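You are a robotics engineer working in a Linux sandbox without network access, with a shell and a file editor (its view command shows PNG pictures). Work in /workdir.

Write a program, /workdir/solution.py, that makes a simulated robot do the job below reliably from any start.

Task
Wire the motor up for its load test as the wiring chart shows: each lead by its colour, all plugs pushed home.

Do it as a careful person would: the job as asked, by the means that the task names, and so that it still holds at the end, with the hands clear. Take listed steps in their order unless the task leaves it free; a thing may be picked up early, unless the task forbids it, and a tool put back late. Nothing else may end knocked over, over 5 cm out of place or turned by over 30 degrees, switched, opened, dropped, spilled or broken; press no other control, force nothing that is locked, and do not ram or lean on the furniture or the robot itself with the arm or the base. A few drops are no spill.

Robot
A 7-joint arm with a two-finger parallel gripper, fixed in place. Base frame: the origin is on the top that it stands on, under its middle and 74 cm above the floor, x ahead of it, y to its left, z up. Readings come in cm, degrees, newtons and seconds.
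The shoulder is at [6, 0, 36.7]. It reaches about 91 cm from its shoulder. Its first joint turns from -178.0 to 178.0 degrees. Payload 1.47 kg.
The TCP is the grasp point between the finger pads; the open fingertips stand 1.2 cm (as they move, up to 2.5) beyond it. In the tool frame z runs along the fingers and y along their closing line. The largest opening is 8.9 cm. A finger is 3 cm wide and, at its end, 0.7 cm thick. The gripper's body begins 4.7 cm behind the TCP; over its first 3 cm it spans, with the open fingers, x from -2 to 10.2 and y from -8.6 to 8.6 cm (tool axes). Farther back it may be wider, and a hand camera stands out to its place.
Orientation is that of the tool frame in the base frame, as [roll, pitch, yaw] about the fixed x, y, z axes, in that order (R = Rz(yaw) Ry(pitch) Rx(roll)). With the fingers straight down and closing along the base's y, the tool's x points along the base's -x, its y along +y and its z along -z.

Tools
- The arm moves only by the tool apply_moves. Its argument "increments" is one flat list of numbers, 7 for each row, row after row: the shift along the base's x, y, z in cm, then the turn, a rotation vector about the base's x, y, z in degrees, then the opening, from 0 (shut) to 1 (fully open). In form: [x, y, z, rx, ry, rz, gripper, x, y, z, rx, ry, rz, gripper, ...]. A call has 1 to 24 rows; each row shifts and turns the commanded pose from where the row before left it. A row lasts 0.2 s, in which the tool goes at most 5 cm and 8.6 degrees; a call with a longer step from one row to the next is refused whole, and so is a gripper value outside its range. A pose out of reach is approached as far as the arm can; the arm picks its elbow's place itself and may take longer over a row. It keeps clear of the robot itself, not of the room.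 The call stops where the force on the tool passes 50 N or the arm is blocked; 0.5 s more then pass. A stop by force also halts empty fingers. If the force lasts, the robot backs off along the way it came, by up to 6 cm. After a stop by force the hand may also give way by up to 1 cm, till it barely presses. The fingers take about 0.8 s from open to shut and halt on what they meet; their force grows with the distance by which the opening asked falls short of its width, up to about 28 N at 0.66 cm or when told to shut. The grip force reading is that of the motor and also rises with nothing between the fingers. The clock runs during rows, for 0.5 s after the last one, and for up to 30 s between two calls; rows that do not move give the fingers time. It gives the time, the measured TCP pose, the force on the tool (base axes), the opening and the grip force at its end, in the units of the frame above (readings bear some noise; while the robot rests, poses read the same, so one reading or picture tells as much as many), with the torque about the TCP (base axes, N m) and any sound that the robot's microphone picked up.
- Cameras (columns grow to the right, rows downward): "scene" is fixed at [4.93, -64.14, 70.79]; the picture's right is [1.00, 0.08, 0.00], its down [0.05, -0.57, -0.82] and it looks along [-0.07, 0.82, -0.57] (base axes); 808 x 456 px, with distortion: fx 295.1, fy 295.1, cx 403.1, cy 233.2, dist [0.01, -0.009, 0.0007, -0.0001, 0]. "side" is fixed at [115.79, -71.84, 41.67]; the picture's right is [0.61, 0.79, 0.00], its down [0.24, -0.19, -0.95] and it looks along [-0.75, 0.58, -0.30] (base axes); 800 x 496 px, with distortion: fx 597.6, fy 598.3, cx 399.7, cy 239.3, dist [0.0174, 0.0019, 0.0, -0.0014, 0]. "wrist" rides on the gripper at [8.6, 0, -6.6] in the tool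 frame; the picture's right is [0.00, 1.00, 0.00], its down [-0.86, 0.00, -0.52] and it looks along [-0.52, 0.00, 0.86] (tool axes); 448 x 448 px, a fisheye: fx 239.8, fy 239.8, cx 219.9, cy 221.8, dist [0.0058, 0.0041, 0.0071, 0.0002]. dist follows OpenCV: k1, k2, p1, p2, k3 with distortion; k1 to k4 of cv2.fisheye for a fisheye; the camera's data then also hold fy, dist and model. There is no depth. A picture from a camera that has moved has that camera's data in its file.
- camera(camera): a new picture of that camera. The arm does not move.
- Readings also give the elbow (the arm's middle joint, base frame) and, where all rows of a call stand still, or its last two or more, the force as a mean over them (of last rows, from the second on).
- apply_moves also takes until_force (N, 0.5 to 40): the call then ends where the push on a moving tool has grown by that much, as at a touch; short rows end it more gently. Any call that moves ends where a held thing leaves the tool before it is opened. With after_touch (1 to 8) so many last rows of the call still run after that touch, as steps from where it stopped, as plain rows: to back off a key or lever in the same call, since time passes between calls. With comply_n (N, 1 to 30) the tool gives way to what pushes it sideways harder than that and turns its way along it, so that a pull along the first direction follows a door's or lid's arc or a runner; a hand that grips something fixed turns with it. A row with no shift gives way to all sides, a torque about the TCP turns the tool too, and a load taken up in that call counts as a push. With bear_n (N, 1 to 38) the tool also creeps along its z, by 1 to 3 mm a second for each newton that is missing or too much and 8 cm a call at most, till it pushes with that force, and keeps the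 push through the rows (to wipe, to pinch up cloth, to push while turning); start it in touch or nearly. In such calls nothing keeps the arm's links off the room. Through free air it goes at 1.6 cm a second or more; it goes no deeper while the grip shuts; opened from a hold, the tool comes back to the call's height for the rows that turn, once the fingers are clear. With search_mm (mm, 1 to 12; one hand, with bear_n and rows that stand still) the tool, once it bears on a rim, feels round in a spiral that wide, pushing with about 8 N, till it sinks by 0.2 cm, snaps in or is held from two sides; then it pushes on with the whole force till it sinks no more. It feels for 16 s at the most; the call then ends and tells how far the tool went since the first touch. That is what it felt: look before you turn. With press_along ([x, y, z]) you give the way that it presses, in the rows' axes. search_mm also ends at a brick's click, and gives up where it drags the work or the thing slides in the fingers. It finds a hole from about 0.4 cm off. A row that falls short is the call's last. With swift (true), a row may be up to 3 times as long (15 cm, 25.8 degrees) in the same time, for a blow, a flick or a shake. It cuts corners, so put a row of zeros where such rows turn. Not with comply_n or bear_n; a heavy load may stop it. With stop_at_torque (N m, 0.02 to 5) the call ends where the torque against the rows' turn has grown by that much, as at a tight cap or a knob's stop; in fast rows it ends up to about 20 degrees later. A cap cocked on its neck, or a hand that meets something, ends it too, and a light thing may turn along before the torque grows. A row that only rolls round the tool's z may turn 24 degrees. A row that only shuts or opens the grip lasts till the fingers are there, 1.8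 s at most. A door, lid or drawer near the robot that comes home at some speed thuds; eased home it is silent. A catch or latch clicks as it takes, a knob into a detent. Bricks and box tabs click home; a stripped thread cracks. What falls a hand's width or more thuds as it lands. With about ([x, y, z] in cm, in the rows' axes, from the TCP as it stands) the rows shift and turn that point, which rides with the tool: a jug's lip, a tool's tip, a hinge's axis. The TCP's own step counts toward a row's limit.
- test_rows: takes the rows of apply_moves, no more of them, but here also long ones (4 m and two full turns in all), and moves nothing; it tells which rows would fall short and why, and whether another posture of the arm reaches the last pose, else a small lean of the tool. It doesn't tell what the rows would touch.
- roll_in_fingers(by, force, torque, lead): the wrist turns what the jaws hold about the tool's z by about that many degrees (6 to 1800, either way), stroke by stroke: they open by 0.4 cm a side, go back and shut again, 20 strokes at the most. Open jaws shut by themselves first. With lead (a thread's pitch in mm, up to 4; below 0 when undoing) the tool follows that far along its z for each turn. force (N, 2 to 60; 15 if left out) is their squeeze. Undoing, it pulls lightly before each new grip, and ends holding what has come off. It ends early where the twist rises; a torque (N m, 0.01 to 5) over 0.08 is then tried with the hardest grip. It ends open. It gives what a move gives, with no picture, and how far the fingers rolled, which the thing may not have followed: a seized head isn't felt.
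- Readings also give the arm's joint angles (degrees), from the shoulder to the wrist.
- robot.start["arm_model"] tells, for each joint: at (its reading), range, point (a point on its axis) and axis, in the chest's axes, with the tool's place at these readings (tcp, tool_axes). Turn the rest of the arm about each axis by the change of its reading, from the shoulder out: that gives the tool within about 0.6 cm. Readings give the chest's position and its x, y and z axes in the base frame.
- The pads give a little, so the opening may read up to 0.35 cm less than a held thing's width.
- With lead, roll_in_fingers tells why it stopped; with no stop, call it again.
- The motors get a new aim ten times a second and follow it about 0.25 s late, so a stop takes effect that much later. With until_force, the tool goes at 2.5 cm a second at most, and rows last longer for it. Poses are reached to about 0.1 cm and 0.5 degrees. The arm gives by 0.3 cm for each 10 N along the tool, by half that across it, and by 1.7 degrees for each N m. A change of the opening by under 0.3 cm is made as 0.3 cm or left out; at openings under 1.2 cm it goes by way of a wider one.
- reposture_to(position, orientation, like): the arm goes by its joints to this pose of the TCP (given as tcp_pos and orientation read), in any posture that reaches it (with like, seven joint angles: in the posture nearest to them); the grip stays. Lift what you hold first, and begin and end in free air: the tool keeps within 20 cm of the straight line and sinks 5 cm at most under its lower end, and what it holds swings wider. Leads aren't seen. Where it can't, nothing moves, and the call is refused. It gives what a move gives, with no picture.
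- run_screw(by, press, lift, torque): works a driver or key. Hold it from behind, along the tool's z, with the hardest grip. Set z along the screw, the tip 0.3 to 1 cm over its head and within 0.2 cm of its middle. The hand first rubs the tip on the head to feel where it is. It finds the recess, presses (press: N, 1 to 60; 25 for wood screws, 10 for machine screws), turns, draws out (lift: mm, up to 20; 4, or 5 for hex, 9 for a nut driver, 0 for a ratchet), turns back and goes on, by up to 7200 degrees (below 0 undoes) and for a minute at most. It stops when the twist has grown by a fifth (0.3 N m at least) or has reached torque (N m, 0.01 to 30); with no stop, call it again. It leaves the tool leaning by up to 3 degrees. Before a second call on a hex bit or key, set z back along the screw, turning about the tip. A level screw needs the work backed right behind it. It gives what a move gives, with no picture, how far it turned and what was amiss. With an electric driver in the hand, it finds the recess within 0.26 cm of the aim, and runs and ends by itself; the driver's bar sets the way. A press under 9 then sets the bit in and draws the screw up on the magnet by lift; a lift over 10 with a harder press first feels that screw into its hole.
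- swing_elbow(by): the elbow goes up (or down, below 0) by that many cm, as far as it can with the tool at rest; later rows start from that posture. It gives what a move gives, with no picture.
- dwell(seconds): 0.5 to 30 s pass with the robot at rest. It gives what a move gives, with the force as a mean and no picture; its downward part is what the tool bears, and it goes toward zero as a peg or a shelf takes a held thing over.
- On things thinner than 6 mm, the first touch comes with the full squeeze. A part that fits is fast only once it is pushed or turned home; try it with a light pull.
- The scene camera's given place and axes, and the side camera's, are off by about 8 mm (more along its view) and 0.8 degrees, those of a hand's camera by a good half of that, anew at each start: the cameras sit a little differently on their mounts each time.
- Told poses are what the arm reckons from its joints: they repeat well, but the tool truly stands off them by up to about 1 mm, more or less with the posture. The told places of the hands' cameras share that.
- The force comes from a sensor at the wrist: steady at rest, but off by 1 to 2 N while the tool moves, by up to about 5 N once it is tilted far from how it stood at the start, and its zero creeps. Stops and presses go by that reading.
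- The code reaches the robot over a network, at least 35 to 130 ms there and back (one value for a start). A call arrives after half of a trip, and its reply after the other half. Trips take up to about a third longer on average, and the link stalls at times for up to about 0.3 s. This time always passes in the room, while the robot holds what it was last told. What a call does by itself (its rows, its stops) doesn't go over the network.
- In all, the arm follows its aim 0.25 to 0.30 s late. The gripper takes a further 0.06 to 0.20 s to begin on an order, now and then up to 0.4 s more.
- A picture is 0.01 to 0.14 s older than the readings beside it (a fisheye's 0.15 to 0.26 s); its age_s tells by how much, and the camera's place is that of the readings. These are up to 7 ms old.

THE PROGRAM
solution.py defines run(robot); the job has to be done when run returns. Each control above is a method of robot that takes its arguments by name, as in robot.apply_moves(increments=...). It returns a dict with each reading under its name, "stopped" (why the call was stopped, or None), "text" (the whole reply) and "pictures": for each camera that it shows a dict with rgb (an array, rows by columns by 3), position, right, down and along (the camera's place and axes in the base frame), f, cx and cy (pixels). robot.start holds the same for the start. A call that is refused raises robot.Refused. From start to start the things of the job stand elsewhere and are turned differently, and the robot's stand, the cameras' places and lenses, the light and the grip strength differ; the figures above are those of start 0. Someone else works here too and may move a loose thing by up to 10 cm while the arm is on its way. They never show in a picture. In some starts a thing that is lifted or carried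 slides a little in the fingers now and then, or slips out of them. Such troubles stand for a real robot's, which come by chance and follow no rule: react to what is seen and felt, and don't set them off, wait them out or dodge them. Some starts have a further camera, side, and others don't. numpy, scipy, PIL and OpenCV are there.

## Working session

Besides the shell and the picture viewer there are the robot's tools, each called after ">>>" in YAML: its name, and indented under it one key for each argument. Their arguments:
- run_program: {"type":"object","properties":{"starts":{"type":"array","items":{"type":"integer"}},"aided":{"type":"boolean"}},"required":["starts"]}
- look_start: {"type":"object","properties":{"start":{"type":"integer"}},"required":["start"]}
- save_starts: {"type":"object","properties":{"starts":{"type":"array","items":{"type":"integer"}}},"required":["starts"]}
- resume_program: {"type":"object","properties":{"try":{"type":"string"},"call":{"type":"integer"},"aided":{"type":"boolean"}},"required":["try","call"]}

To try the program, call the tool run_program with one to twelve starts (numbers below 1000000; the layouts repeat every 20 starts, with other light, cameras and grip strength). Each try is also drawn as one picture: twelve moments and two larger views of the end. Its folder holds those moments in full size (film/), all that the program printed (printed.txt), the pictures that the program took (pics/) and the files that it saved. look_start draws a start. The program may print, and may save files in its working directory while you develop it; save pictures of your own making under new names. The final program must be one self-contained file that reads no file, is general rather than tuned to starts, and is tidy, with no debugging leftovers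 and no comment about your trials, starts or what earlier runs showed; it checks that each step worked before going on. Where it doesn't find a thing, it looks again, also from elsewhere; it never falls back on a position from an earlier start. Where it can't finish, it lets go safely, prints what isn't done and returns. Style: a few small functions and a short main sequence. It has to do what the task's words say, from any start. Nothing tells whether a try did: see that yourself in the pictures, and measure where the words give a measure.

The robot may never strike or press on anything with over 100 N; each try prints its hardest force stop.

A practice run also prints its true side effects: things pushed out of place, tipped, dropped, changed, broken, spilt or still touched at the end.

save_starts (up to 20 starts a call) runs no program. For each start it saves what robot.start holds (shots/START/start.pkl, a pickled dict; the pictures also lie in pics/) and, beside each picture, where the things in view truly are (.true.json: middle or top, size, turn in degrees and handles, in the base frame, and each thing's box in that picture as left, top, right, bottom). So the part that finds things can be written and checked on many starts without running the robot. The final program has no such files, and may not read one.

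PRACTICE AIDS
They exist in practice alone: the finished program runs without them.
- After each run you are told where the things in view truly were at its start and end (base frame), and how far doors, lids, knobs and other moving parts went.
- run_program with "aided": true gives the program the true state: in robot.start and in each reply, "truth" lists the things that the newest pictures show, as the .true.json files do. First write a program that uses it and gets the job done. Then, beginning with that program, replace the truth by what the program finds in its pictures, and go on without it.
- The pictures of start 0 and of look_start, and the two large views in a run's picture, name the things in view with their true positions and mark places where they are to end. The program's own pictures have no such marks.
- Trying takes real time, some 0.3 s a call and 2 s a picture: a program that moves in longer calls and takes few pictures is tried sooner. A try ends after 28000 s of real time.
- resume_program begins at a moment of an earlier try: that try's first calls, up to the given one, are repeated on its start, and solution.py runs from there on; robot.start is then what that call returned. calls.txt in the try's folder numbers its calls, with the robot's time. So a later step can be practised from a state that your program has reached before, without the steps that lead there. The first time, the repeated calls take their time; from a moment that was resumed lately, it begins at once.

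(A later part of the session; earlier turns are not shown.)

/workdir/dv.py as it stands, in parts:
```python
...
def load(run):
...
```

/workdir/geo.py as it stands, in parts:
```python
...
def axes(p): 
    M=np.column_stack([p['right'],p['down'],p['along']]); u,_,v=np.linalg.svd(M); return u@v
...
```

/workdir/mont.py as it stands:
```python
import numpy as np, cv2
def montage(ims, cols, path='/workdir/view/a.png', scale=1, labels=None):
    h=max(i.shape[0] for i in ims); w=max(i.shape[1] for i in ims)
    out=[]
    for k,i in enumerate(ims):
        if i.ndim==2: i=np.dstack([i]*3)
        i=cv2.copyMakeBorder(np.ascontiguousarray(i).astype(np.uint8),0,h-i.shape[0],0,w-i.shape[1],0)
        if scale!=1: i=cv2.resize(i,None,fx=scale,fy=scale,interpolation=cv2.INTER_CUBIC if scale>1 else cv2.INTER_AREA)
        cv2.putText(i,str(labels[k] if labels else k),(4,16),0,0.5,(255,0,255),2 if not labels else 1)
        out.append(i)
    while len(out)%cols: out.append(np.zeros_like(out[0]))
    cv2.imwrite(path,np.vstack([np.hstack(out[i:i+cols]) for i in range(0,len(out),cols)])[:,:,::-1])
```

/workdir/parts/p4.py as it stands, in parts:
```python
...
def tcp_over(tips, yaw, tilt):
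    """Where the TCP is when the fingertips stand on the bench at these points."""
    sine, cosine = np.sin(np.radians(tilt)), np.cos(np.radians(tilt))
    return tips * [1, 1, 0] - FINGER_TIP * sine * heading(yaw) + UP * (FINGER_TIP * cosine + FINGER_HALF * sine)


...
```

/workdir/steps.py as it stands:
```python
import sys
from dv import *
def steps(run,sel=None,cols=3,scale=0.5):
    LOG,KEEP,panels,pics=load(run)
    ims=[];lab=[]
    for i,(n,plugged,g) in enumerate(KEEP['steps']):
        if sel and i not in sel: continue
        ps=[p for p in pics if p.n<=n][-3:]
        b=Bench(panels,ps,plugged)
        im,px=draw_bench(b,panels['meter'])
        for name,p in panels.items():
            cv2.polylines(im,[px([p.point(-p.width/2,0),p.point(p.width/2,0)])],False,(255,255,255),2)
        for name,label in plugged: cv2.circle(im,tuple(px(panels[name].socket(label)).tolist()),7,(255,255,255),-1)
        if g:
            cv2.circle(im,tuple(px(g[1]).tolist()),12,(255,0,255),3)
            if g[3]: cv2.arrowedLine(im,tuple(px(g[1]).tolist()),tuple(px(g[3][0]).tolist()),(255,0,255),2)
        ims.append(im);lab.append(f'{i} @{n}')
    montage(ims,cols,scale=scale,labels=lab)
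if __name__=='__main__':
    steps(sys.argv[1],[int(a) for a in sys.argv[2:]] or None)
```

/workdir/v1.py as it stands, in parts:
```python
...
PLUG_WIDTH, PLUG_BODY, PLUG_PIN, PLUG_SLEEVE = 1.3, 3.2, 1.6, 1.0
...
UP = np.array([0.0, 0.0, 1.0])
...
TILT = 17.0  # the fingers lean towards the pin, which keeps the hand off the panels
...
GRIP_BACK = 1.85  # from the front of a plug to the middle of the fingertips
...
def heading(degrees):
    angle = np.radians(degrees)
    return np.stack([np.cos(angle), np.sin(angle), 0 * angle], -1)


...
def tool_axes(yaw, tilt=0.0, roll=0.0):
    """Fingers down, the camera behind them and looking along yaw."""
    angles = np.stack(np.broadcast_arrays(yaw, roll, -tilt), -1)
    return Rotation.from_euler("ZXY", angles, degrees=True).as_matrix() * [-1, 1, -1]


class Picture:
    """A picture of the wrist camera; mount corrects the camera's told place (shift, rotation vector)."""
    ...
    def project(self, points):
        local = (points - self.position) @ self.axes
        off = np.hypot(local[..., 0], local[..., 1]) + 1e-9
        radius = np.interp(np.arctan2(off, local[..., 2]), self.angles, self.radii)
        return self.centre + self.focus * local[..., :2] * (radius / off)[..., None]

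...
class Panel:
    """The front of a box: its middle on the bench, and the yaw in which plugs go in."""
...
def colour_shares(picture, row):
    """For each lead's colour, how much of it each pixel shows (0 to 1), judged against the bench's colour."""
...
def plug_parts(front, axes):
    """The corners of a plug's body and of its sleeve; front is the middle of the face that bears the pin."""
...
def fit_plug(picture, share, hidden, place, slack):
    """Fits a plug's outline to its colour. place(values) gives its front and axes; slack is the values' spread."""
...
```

View /workdir/view/a.png

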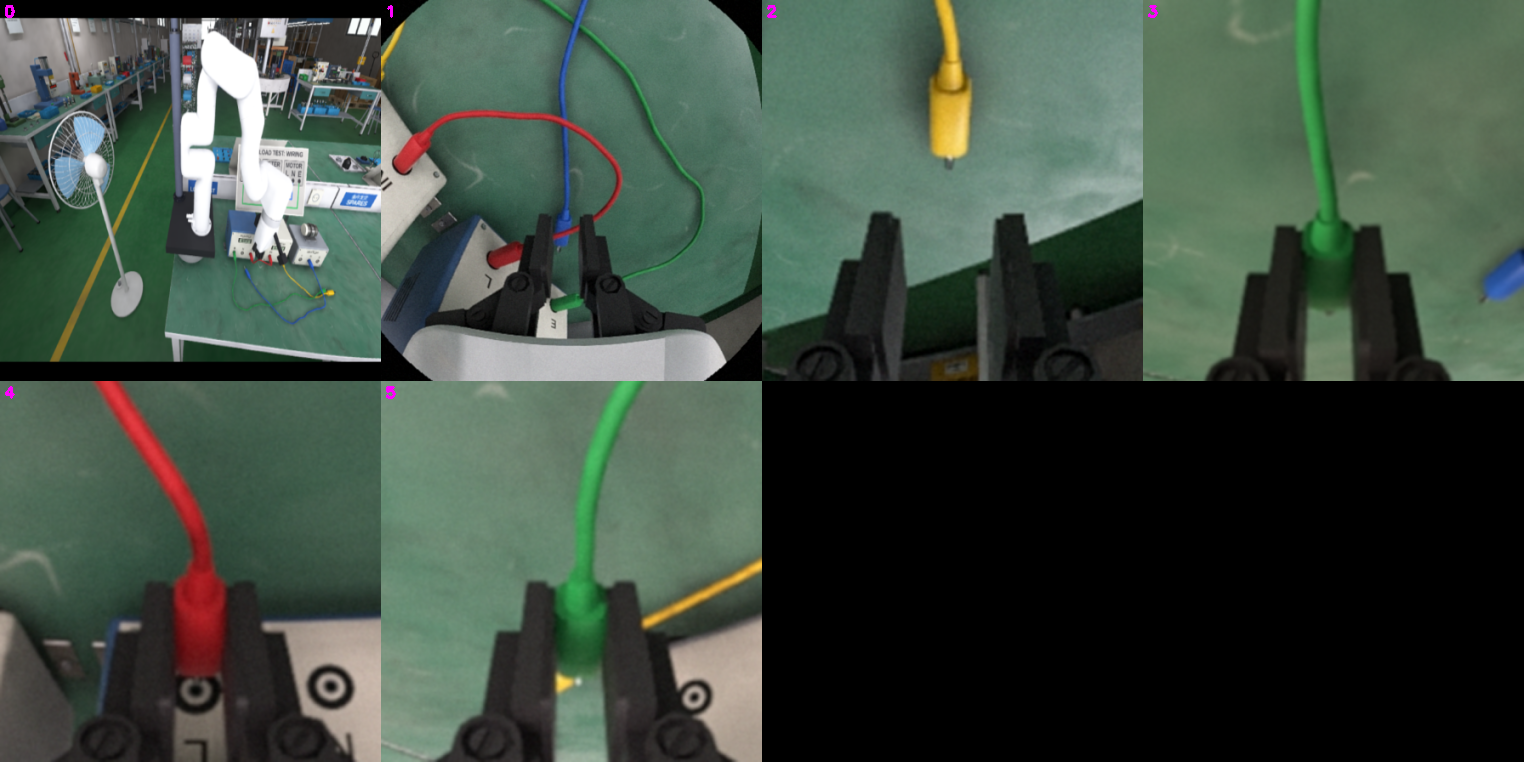

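```bash
cd /workdir
cat > t6.py <<'E'
from dv import *
import sys
res=[]
for run in sys.argv[1:]:
    LOG,KEEP,panels,pics=load(run)
    for p in pics:
        if p.last['finger_gap']<1.5 and p.last['tcp_pos'][2]<7.5 and p.truth:
            tcp=np.array(p.last['tcp_pos']); R=Rotation.from_euler('xyz',p.last['orientation'],degrees=True).as_matrix()
            t=min([t for t in p.truth if 'plug' in t['name']],key=lambda t:np.linalg.norm(t['centre']-tcp))
            col=t['name'].split()[0]
            lev=R@tool_axes(0,TILT).T
            nominal=-tcp_over(np.array([-GRIP_BACK,0,0]),0,TILT)+UP*(0.65-0.1)
            sh=colour_shares(p,panels['meter'])
            def place(v): return tcp+lev@(nominal+v[:3]), lev@Rotation.from_euler('y',-v[3],degrees=True).as_matrix()
            v,e=fit_plug(p,sh[col],np.zeros((448,448),bool),place,np.array([0.002,0.3,1,20]))
            f,ax=place(v)
            tr=(t['centre']-tcp)@lev-nominal+[0.8,0,0]
            cen=(f-0.8*ax[:,0]-tcp)@lev-nominal+[0.8,0,0]
            res.append(np.r_[cen-tr,v[3]])
            print(run[4:],p.n,col[0],'fit',cen.round(2),round(v[3],1),'e',round(e,2),'true',tr.round(2),t['tilt'])
res=np.array(res);print(res.mean(0).round(2),res.std(0).round(2))
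E
python t6.py 013_start7 014_start0 014_start3 014_start5
```

```text
start7 63 r fit [0.   0.11 0.08] 3.9 e 0.07 true [-0.14 -0.15  0.02] 90
start7 102 b fit [0.   0.11 0.04] 1.4 e 0.07 true [-0.18 -0.08  0.07] 90
start7 140 g fit [ 0.    0.17 -0.16] -1.4 e 0.07 true [-0.07 -0.15 -0.  ] 90
start7 203 g fit [ 0.    0.12 -0.19] -1.1 e 0.07 true [-0.08 -0.1   0.03] 90
start7 263 b fit [ 0.    0.15 -0.04] 1.6 e 0.07 true [ 0.01 -0.07 -0.02] 90
start7 328 y fit [0.   0.14 0.01] 1.1 e 0.06 true [ 0.03 -0.12  0.02] 90
start7 392 r fit [0.   0.09 0.05] 3.0 e 0.07 true [-0.18 -0.08 -0.03] 90
start7 454 y fit [ 0.    0.13 -0.07] 0.9 e 0.06 true [-0.09 -0.15 -0.04] 90
start0 61 y fit [0.01 0.03 0.05] 7.1 e 0.02 true [ 0.08 -0.02  0.06] 101
start0 137 g fit [ 0.    0.02 -0.06] -4.7 e 0.06 true [ 0.06  0.01 -0.02] 90
start0 198 b fit [ 0. -0. -0.] 2.2 e 0.05 true [-0.15 -0.04 -0.05] 90
start0 261 r fit [0.   0.02 0.09] 2.8 e 0.05 true [-0.1   0.02  0.08] 90
start0 323 r fit [0.   0.   0.01] 1.6 e 0.05 true [ 0.01 -0.04 -0.12] 89
start0 385 y fit [-0.   -0.02  0.04] 0.3 e 0.06 true [0.15 0.   0.02] 89
start3 61 b fit [ 0.    0.1  -0.04] 1.6 e 0.05 true [0.03 0.06 0.05] 90
start3 125 g fit [ 0.    0.1  -0.14] -1.2 e 0.04 true [-0.07 -0.01  0.03] 90
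start3 186 r fit [0.   0.09 0.16] 3.9 e 0.06 true [0.06 0.04 0.03] 90
start3 247 g fit [ 0.    0.09 -0.16] 0.8 e 0.05 true [-0.    0.02 -0.07] 90
start3 310 y fit [0.   0.1  0.01] 2.1 e 0.04 true [-0.02 -0.01  0.06] 90
start3 373 b fit [ 0.    0.1  -0.13] 2.1 e 0.05 true [0.02 0.03 0.  ] 90
start3 456 r fit [ 0.    0.11 -0.04] 4.1 e 0.05 true [-0.13 -0.04  0.02] 91
start5 64 r fit [0.   0.14 0.16] 4.5 e 0.06 true [-0.08 -0.09  0.09] 92
start5 118 b fit [ 0.    0.12 -0.01] 2.8 e 0.04 true [-0.15 -0.14  0.08] 92
start5 157 g fit [ 0.    0.15 -0.09] 1.0 e 0.03 true [-0.16 -0.05 -0.03] 92
[ 0.05  0.14 -0.03  1.67] [0.09 0.1  0.09 2.31]
```

```bash
cd /workdir && cat > t6.py <<'E'
from dv import *
import sys,os
if not os.path.exists('inhand.pkl') or len(sys.argv)>1:
    D=[]
    for run in sys.argv[1:]:
        LOG,KEEP,panels,pics=load(run)
        for p in pics:
            if p.last['finger_gap']<1.5 and p.last['finger_gap']>1.1 and p.truth:
                tcp=np.array(p.last['tcp_pos']); R=Rotation.from_euler('xyz',p.last['orientation'],degrees=True).as_matrix()
                t=min([t for t in p.truth if 'plug' in t['name']],key=lambda t:np.linalg.norm(t['centre']-tcp))
                D.append((run,p.n,p.data,KEEP['mount'],KEEP['panels']['meter'],tcp,R,t))
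    pickle.dump(D,open('inhand.pkl','wb'))
D=pickle.load(open('inhand.pkl','rb'))
nominal=-tcp_over(np.array([-GRIP_BACK,0,0]),0,TILT)+UP*(0.65-0.1)
def variants(p,sh):
    val=cv2.GaussianBlur(p.rgb,(0,0),0.6).max(2)
    yield 'plain',sh
    yield 'norm',sh/np.maximum(ndimage.maximum_filter(sh,7),0.4)
    a=sh*val
    for k in (5,7): yield f'lin{k}',a/np.maximum(ndimage.maximum_filter(a,k),1)*(ndimage.maximum_filter(sh,3)>0.35)
    a=sh*np.sqrt(val); yield 'sqrt',a/np.maximum(ndimage.maximum_filter(a,7),1)*(ndimage.maximum_filter(sh,3)>0.35)
res={};ims=[]
for run,n,data,mount,row,tcp,R,t in D:
    if tcp[2]>7.5: continue
    p=Picture(data,mount); col=t['name'].split()[0]; lev=R@tool_axes(0,TILT).T
    sh=colour_shares(p,Panel('meter',*row))[col]
    def place(v): return tcp+lev@(nominal+v[:3]), lev@Rotation.from_euler('y',-v[3],degrees=True).as_matrix()
    tr=(t['centre']-tcp)@lev-nominal+[0.8,0,0]
    for name,s in variants(p,sh):
        v,e=fit_plug(p,s,np.zeros((448,448),bool),place,np.array([0.002,0.3,1,20]))
        if abs(t['tilt']-90)<3: res.setdefault(name,{}).setdefault(col,[]).append([v[2]+1.6*np.radians(v[3]),v[3]])
        else: print(name,run,n,t['tilt'],v.round(2))
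        if name=='plain' and (run in('014_start4',) or abs(t['tilt']-90)>3):
          for src in (p.rgb,np.dstack([sh*255]*3)):
            im=cv2.resize(src[245:330,180:260],None,fx=3,fy=3,interpolation=cv2.INTER_CUBIC).clip(0,255).astype(np.uint8)
            for part in plug_parts(*place(v)): cv2.polylines(im,[cv2.convexHull(((p.project(part)-[180,245]+.5)*3-.5).astype(np.int32))],True,(255,0,255))
            ims.append(im)
for name,r in res.items():
    al=np.vstack(list(r.values()))
    print(name,'all',al.mean(0).round(2),al.std(0).round(2),*[(c[0],np.mean(v,0).round(2).tolist(),np.std(v,0).round(2).tolist()) for c,v in r.items()])
montage(ims,6)
E
python t6.py 013_start7 014_start{0,1,2,3,4,5}
```

```text
plain 014_start0 61 101 [-0.    0.03  0.15  7.12]
norm 014_start0 61 101 [-0.    0.03  0.17  7.49]
lin5 014_start0 61 101 [0.   0.03 0.12 6.44]
lin7 014_start0 61 101 [0.   0.02 0.1  5.98]
sqrt 014_start0 61 101 [0.   0.03 0.13 6.51]
plain 014_start4 267 94 [ 0.  -0.  -0.1  2.3]
norm 014_start4 267 94 [ 0.   -0.   -0.04  3.38]
lin5 014_start4 267 94 [ 0.   -0.   -0.03  2.7 ]
lin7 014_start4 267 94 [ 0.   -0.   -0.06  2.1 ]
sqrt 014_start4 267 94 [ 0.   -0.   -0.05  2.7 ]
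plain all [-0.04  0.74] [0.2  2.18] ('r', [0.18, 2.99], [0.09, 0.96]) ('b', [-0.04, 1.15], [0.14, 1.13]) ('g', [-0.25, -1.71], [0.13, 1.81]) ('y', [-0.02, 0.8], [0.09, 0.63])
norm all [0.47 7.42] [ 0.81 10.75] ('r', [1.77, 24.73], [0.23, 3.64]) ('b', [0.0, 1.48], [0.13, 1.02]) ('g', [-0.11, -0.36], [0.09, 1.49]) ('y', [0.17, 2.72], [0.09, 0.63])
lin5 all [0.   0.78] [0.14 1.48] ('r', [0.15, 2.32], [0.08, 0.82]) ('b', [-0.04, 0.55], [0.11, 0.86]) ('g', [-0.11, -0.45], [0.1, 1.52]) ('y', [0.03, 0.8], [0.07, 0.51])
lin7 all [-0.05  0.16] [0.13 1.47] ('r', [0.08, 1.6], [0.07, 0.74]) ('b', [-0.08, 0.04], [0.12, 0.95]) ('g', [-0.16, -1.03], [0.1, 1.6]) ('y', [-0.03, 0.12], [0.08, 0.55])
sqrt all [-0.    0.83] [0.15 1.68] ('r', [0.17, 2.63], [0.08, 0.83]) ('b', [-0.04, 0.65], [0.13, 0.99]) ('g', [-0.15, -0.79], [0.1, 1.54]) ('y', [0.04, 1.0], [0.08, 0.6])
```

View /workdir/view/a.png

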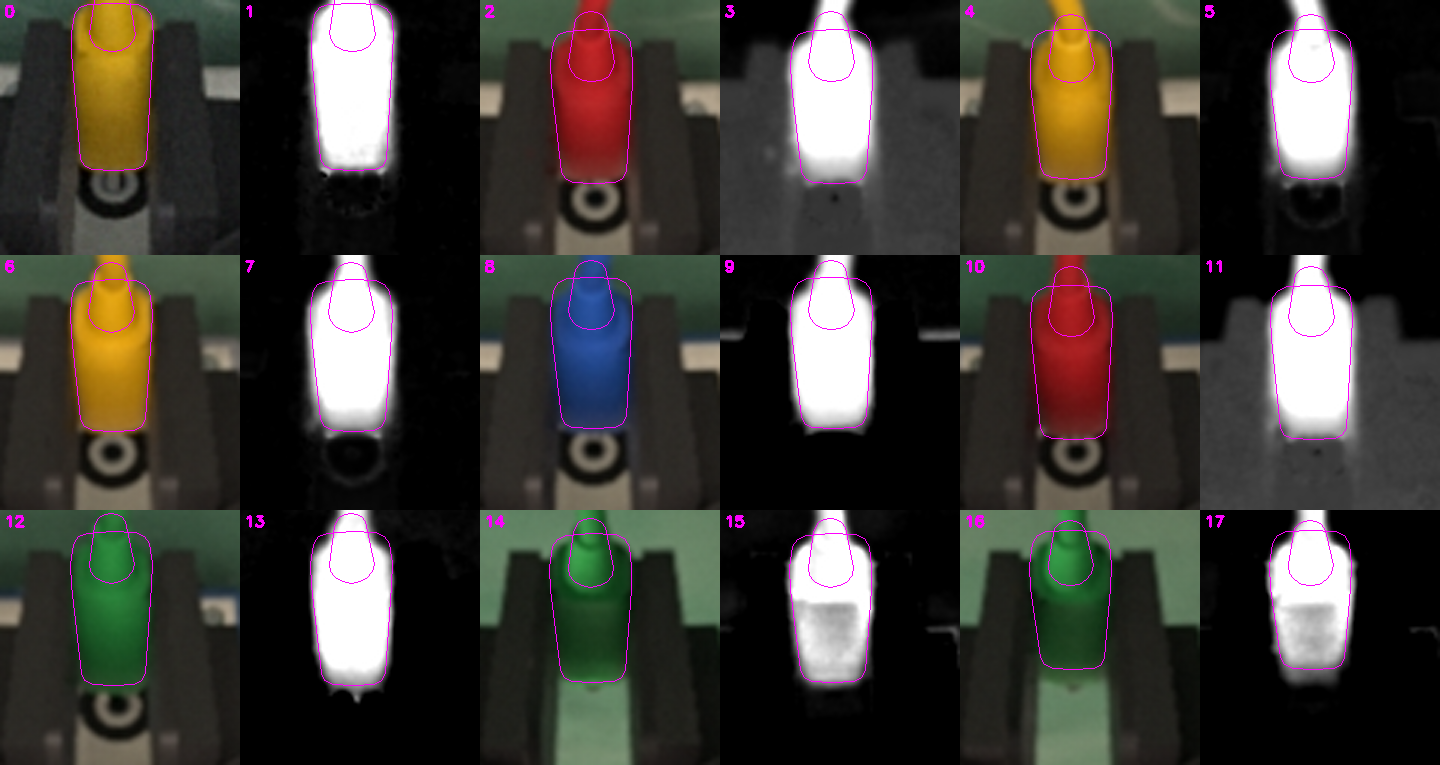

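```bash
cd /workdir && cat > t7.py <<'E'
from dv import *
import dv
D=pickle.load(open('inhand.pkl','rb'))
nominal=-tcp_over(np.array([-GRIP_BACK,0,0]),0,TILT)+UP*(0.65-0.1)
P=[]
for run,n,data,mount,row,tcp,R,t in D:
    if tcp[2]>7.5: continue
    p=Picture(data,mount); col=t['name'].split()[0]; lev=R@tool_axes(0,TILT).T
    sh=colour_shares(p,Panel('meter',*row))[col]
    a=sh*cv2.GaussianBlur(p.rgb,(0,0),0.6).max(2)
    P.append((p,col,lev,tcp,t,a/np.maximum(ndimage.maximum_filter(a,7),1)*(ndimage.maximum_filter(sh,3)>0.35)))
def mk(pw,bev,sc,r0,r1):
    def plug_parts(front, axes):
        circle = heading(np.arange(0, 360, 22.5))[:, [2, 0, 1]]
        square = np.sign(circle) * abs(circle) ** pw * PLUG_WIDTH / 2
        body = np.vstack([square, square - [PLUG_BODY-bev, 0, 0], square*sc - [PLUG_BODY, 0, 0]])
        sleeve = np.vstack([circle * r0 - [PLUG_BODY, 0, 0], circle * r1 - [PLUG_BODY + PLUG_SLEEVE, 0, 0]])
        return front + body @ axes.T, front + sleeve @ axes.T
    return plug_parts
for prm in ((0.5,0.01,1,.36,.24),(0.65,0.01,1,.36,.24),(0.8,0.01,1,.36,.24),(0.65,0.2,0.75,.36,.24),(0.65,0.01,1,.3,.22)):
    dv.plug_parts=mk(*prm); res={}; odd=[]; E=[]
    for p,col,lev,tcp,t,s in P:
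        def place(v): return tcp+lev@(nominal+v[:3]), lev@Rotation.from_euler('y',-v[3],degrees=True).as_matrix()
        v,e=fit_plug(p,s,np.zeros((448,448),bool),place,np.array([0.002,0.3,1,20])); E.append(e)
        r=[v[2]+1.6*np.radians(v[3]),v[3]]
        if abs(t['tilt']-90)<3: res.setdefault(col,[]).append(r)
        else: odd.append((t['tilt'],np.round(r,2).tolist()))
    al=np.vstack(list(res.values()))
    print(prm,round(np.mean(E),3),al.mean(0).round(2),al.std(0).round(2),*[(c[0],np.mean(v,0).round(2).tolist()) for c,v in res.items()],odd)
E
python t7.py
```

```text
(0.5, 0.01, 1, 0.36, 0.24) 0.044 [-0.05  0.16] [0.13 1.47] ('r', [0.08, 1.6]) ('b', [-0.08, 0.04]) ('g', [-0.16, -1.03]) ('y', [-0.03, 0.12]) [(101, [0.27, 5.98]), (94, [-0.0, 2.1])]
(0.65, 0.01, 1, 0.36, 0.24) 0.034 [-0.02  0.53] [0.13 1.52] ('r', [0.12, 2.04]) ('b', [-0.05, 0.39]) ('g', [-0.13, -0.74]) ('y', [0.0, 0.52]) [(101, [0.31, 6.78]), (94, [0.02, 2.41])]
(0.8, 0.01, 1, 0.36, 0.24) 0.027 [0.02 1.12] [0.14 1.57] ('r', [0.16, 2.7]) ('b', [-0.01, 1.0]) ('g', [-0.1, -0.22]) ('y', [0.04, 1.09]) [(101, [0.37, 8.04]), (94, [0.05, 2.78])]
(0.65, 0.2, 0.75, 0.36, 0.24) 0.015 [-0.03  0.69] [0.15 2.05] ('r', [0.12, 2.63]) ('b', [-0.07, 0.41]) ('g', [-0.15, -0.76]) ('y', [-0.02, 0.53]) [(101, [0.46, 11.22]), (94, [-0.0, 2.44])]
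(0.65, 0.01, 1, 0.3, 0.22) 0.038 [-0.    1.06] [0.14 1.54] ('r', [0.13, 2.56]) ('b', [-0.03, 1.0]) ('g', [-0.12, -0.26]) ('y', [0.02, 1.04]) [(101, [0.32, 6.97]), (94, [0.04, 2.89])]
```

```bash
cd /workdir
python - <<'E'
from steps import *
steps('014_start2',[0,9,10]); a=cv2.imread('view/a.png')
steps('014_start3',[0,3,4,7,8,9,10,11,12,13,14,15,16,17,18]); b=cv2.imread('view/a.png')
cv2.imwrite('view/a.png',np.vstack([a,b]))
E
```

```text
(no output)
```

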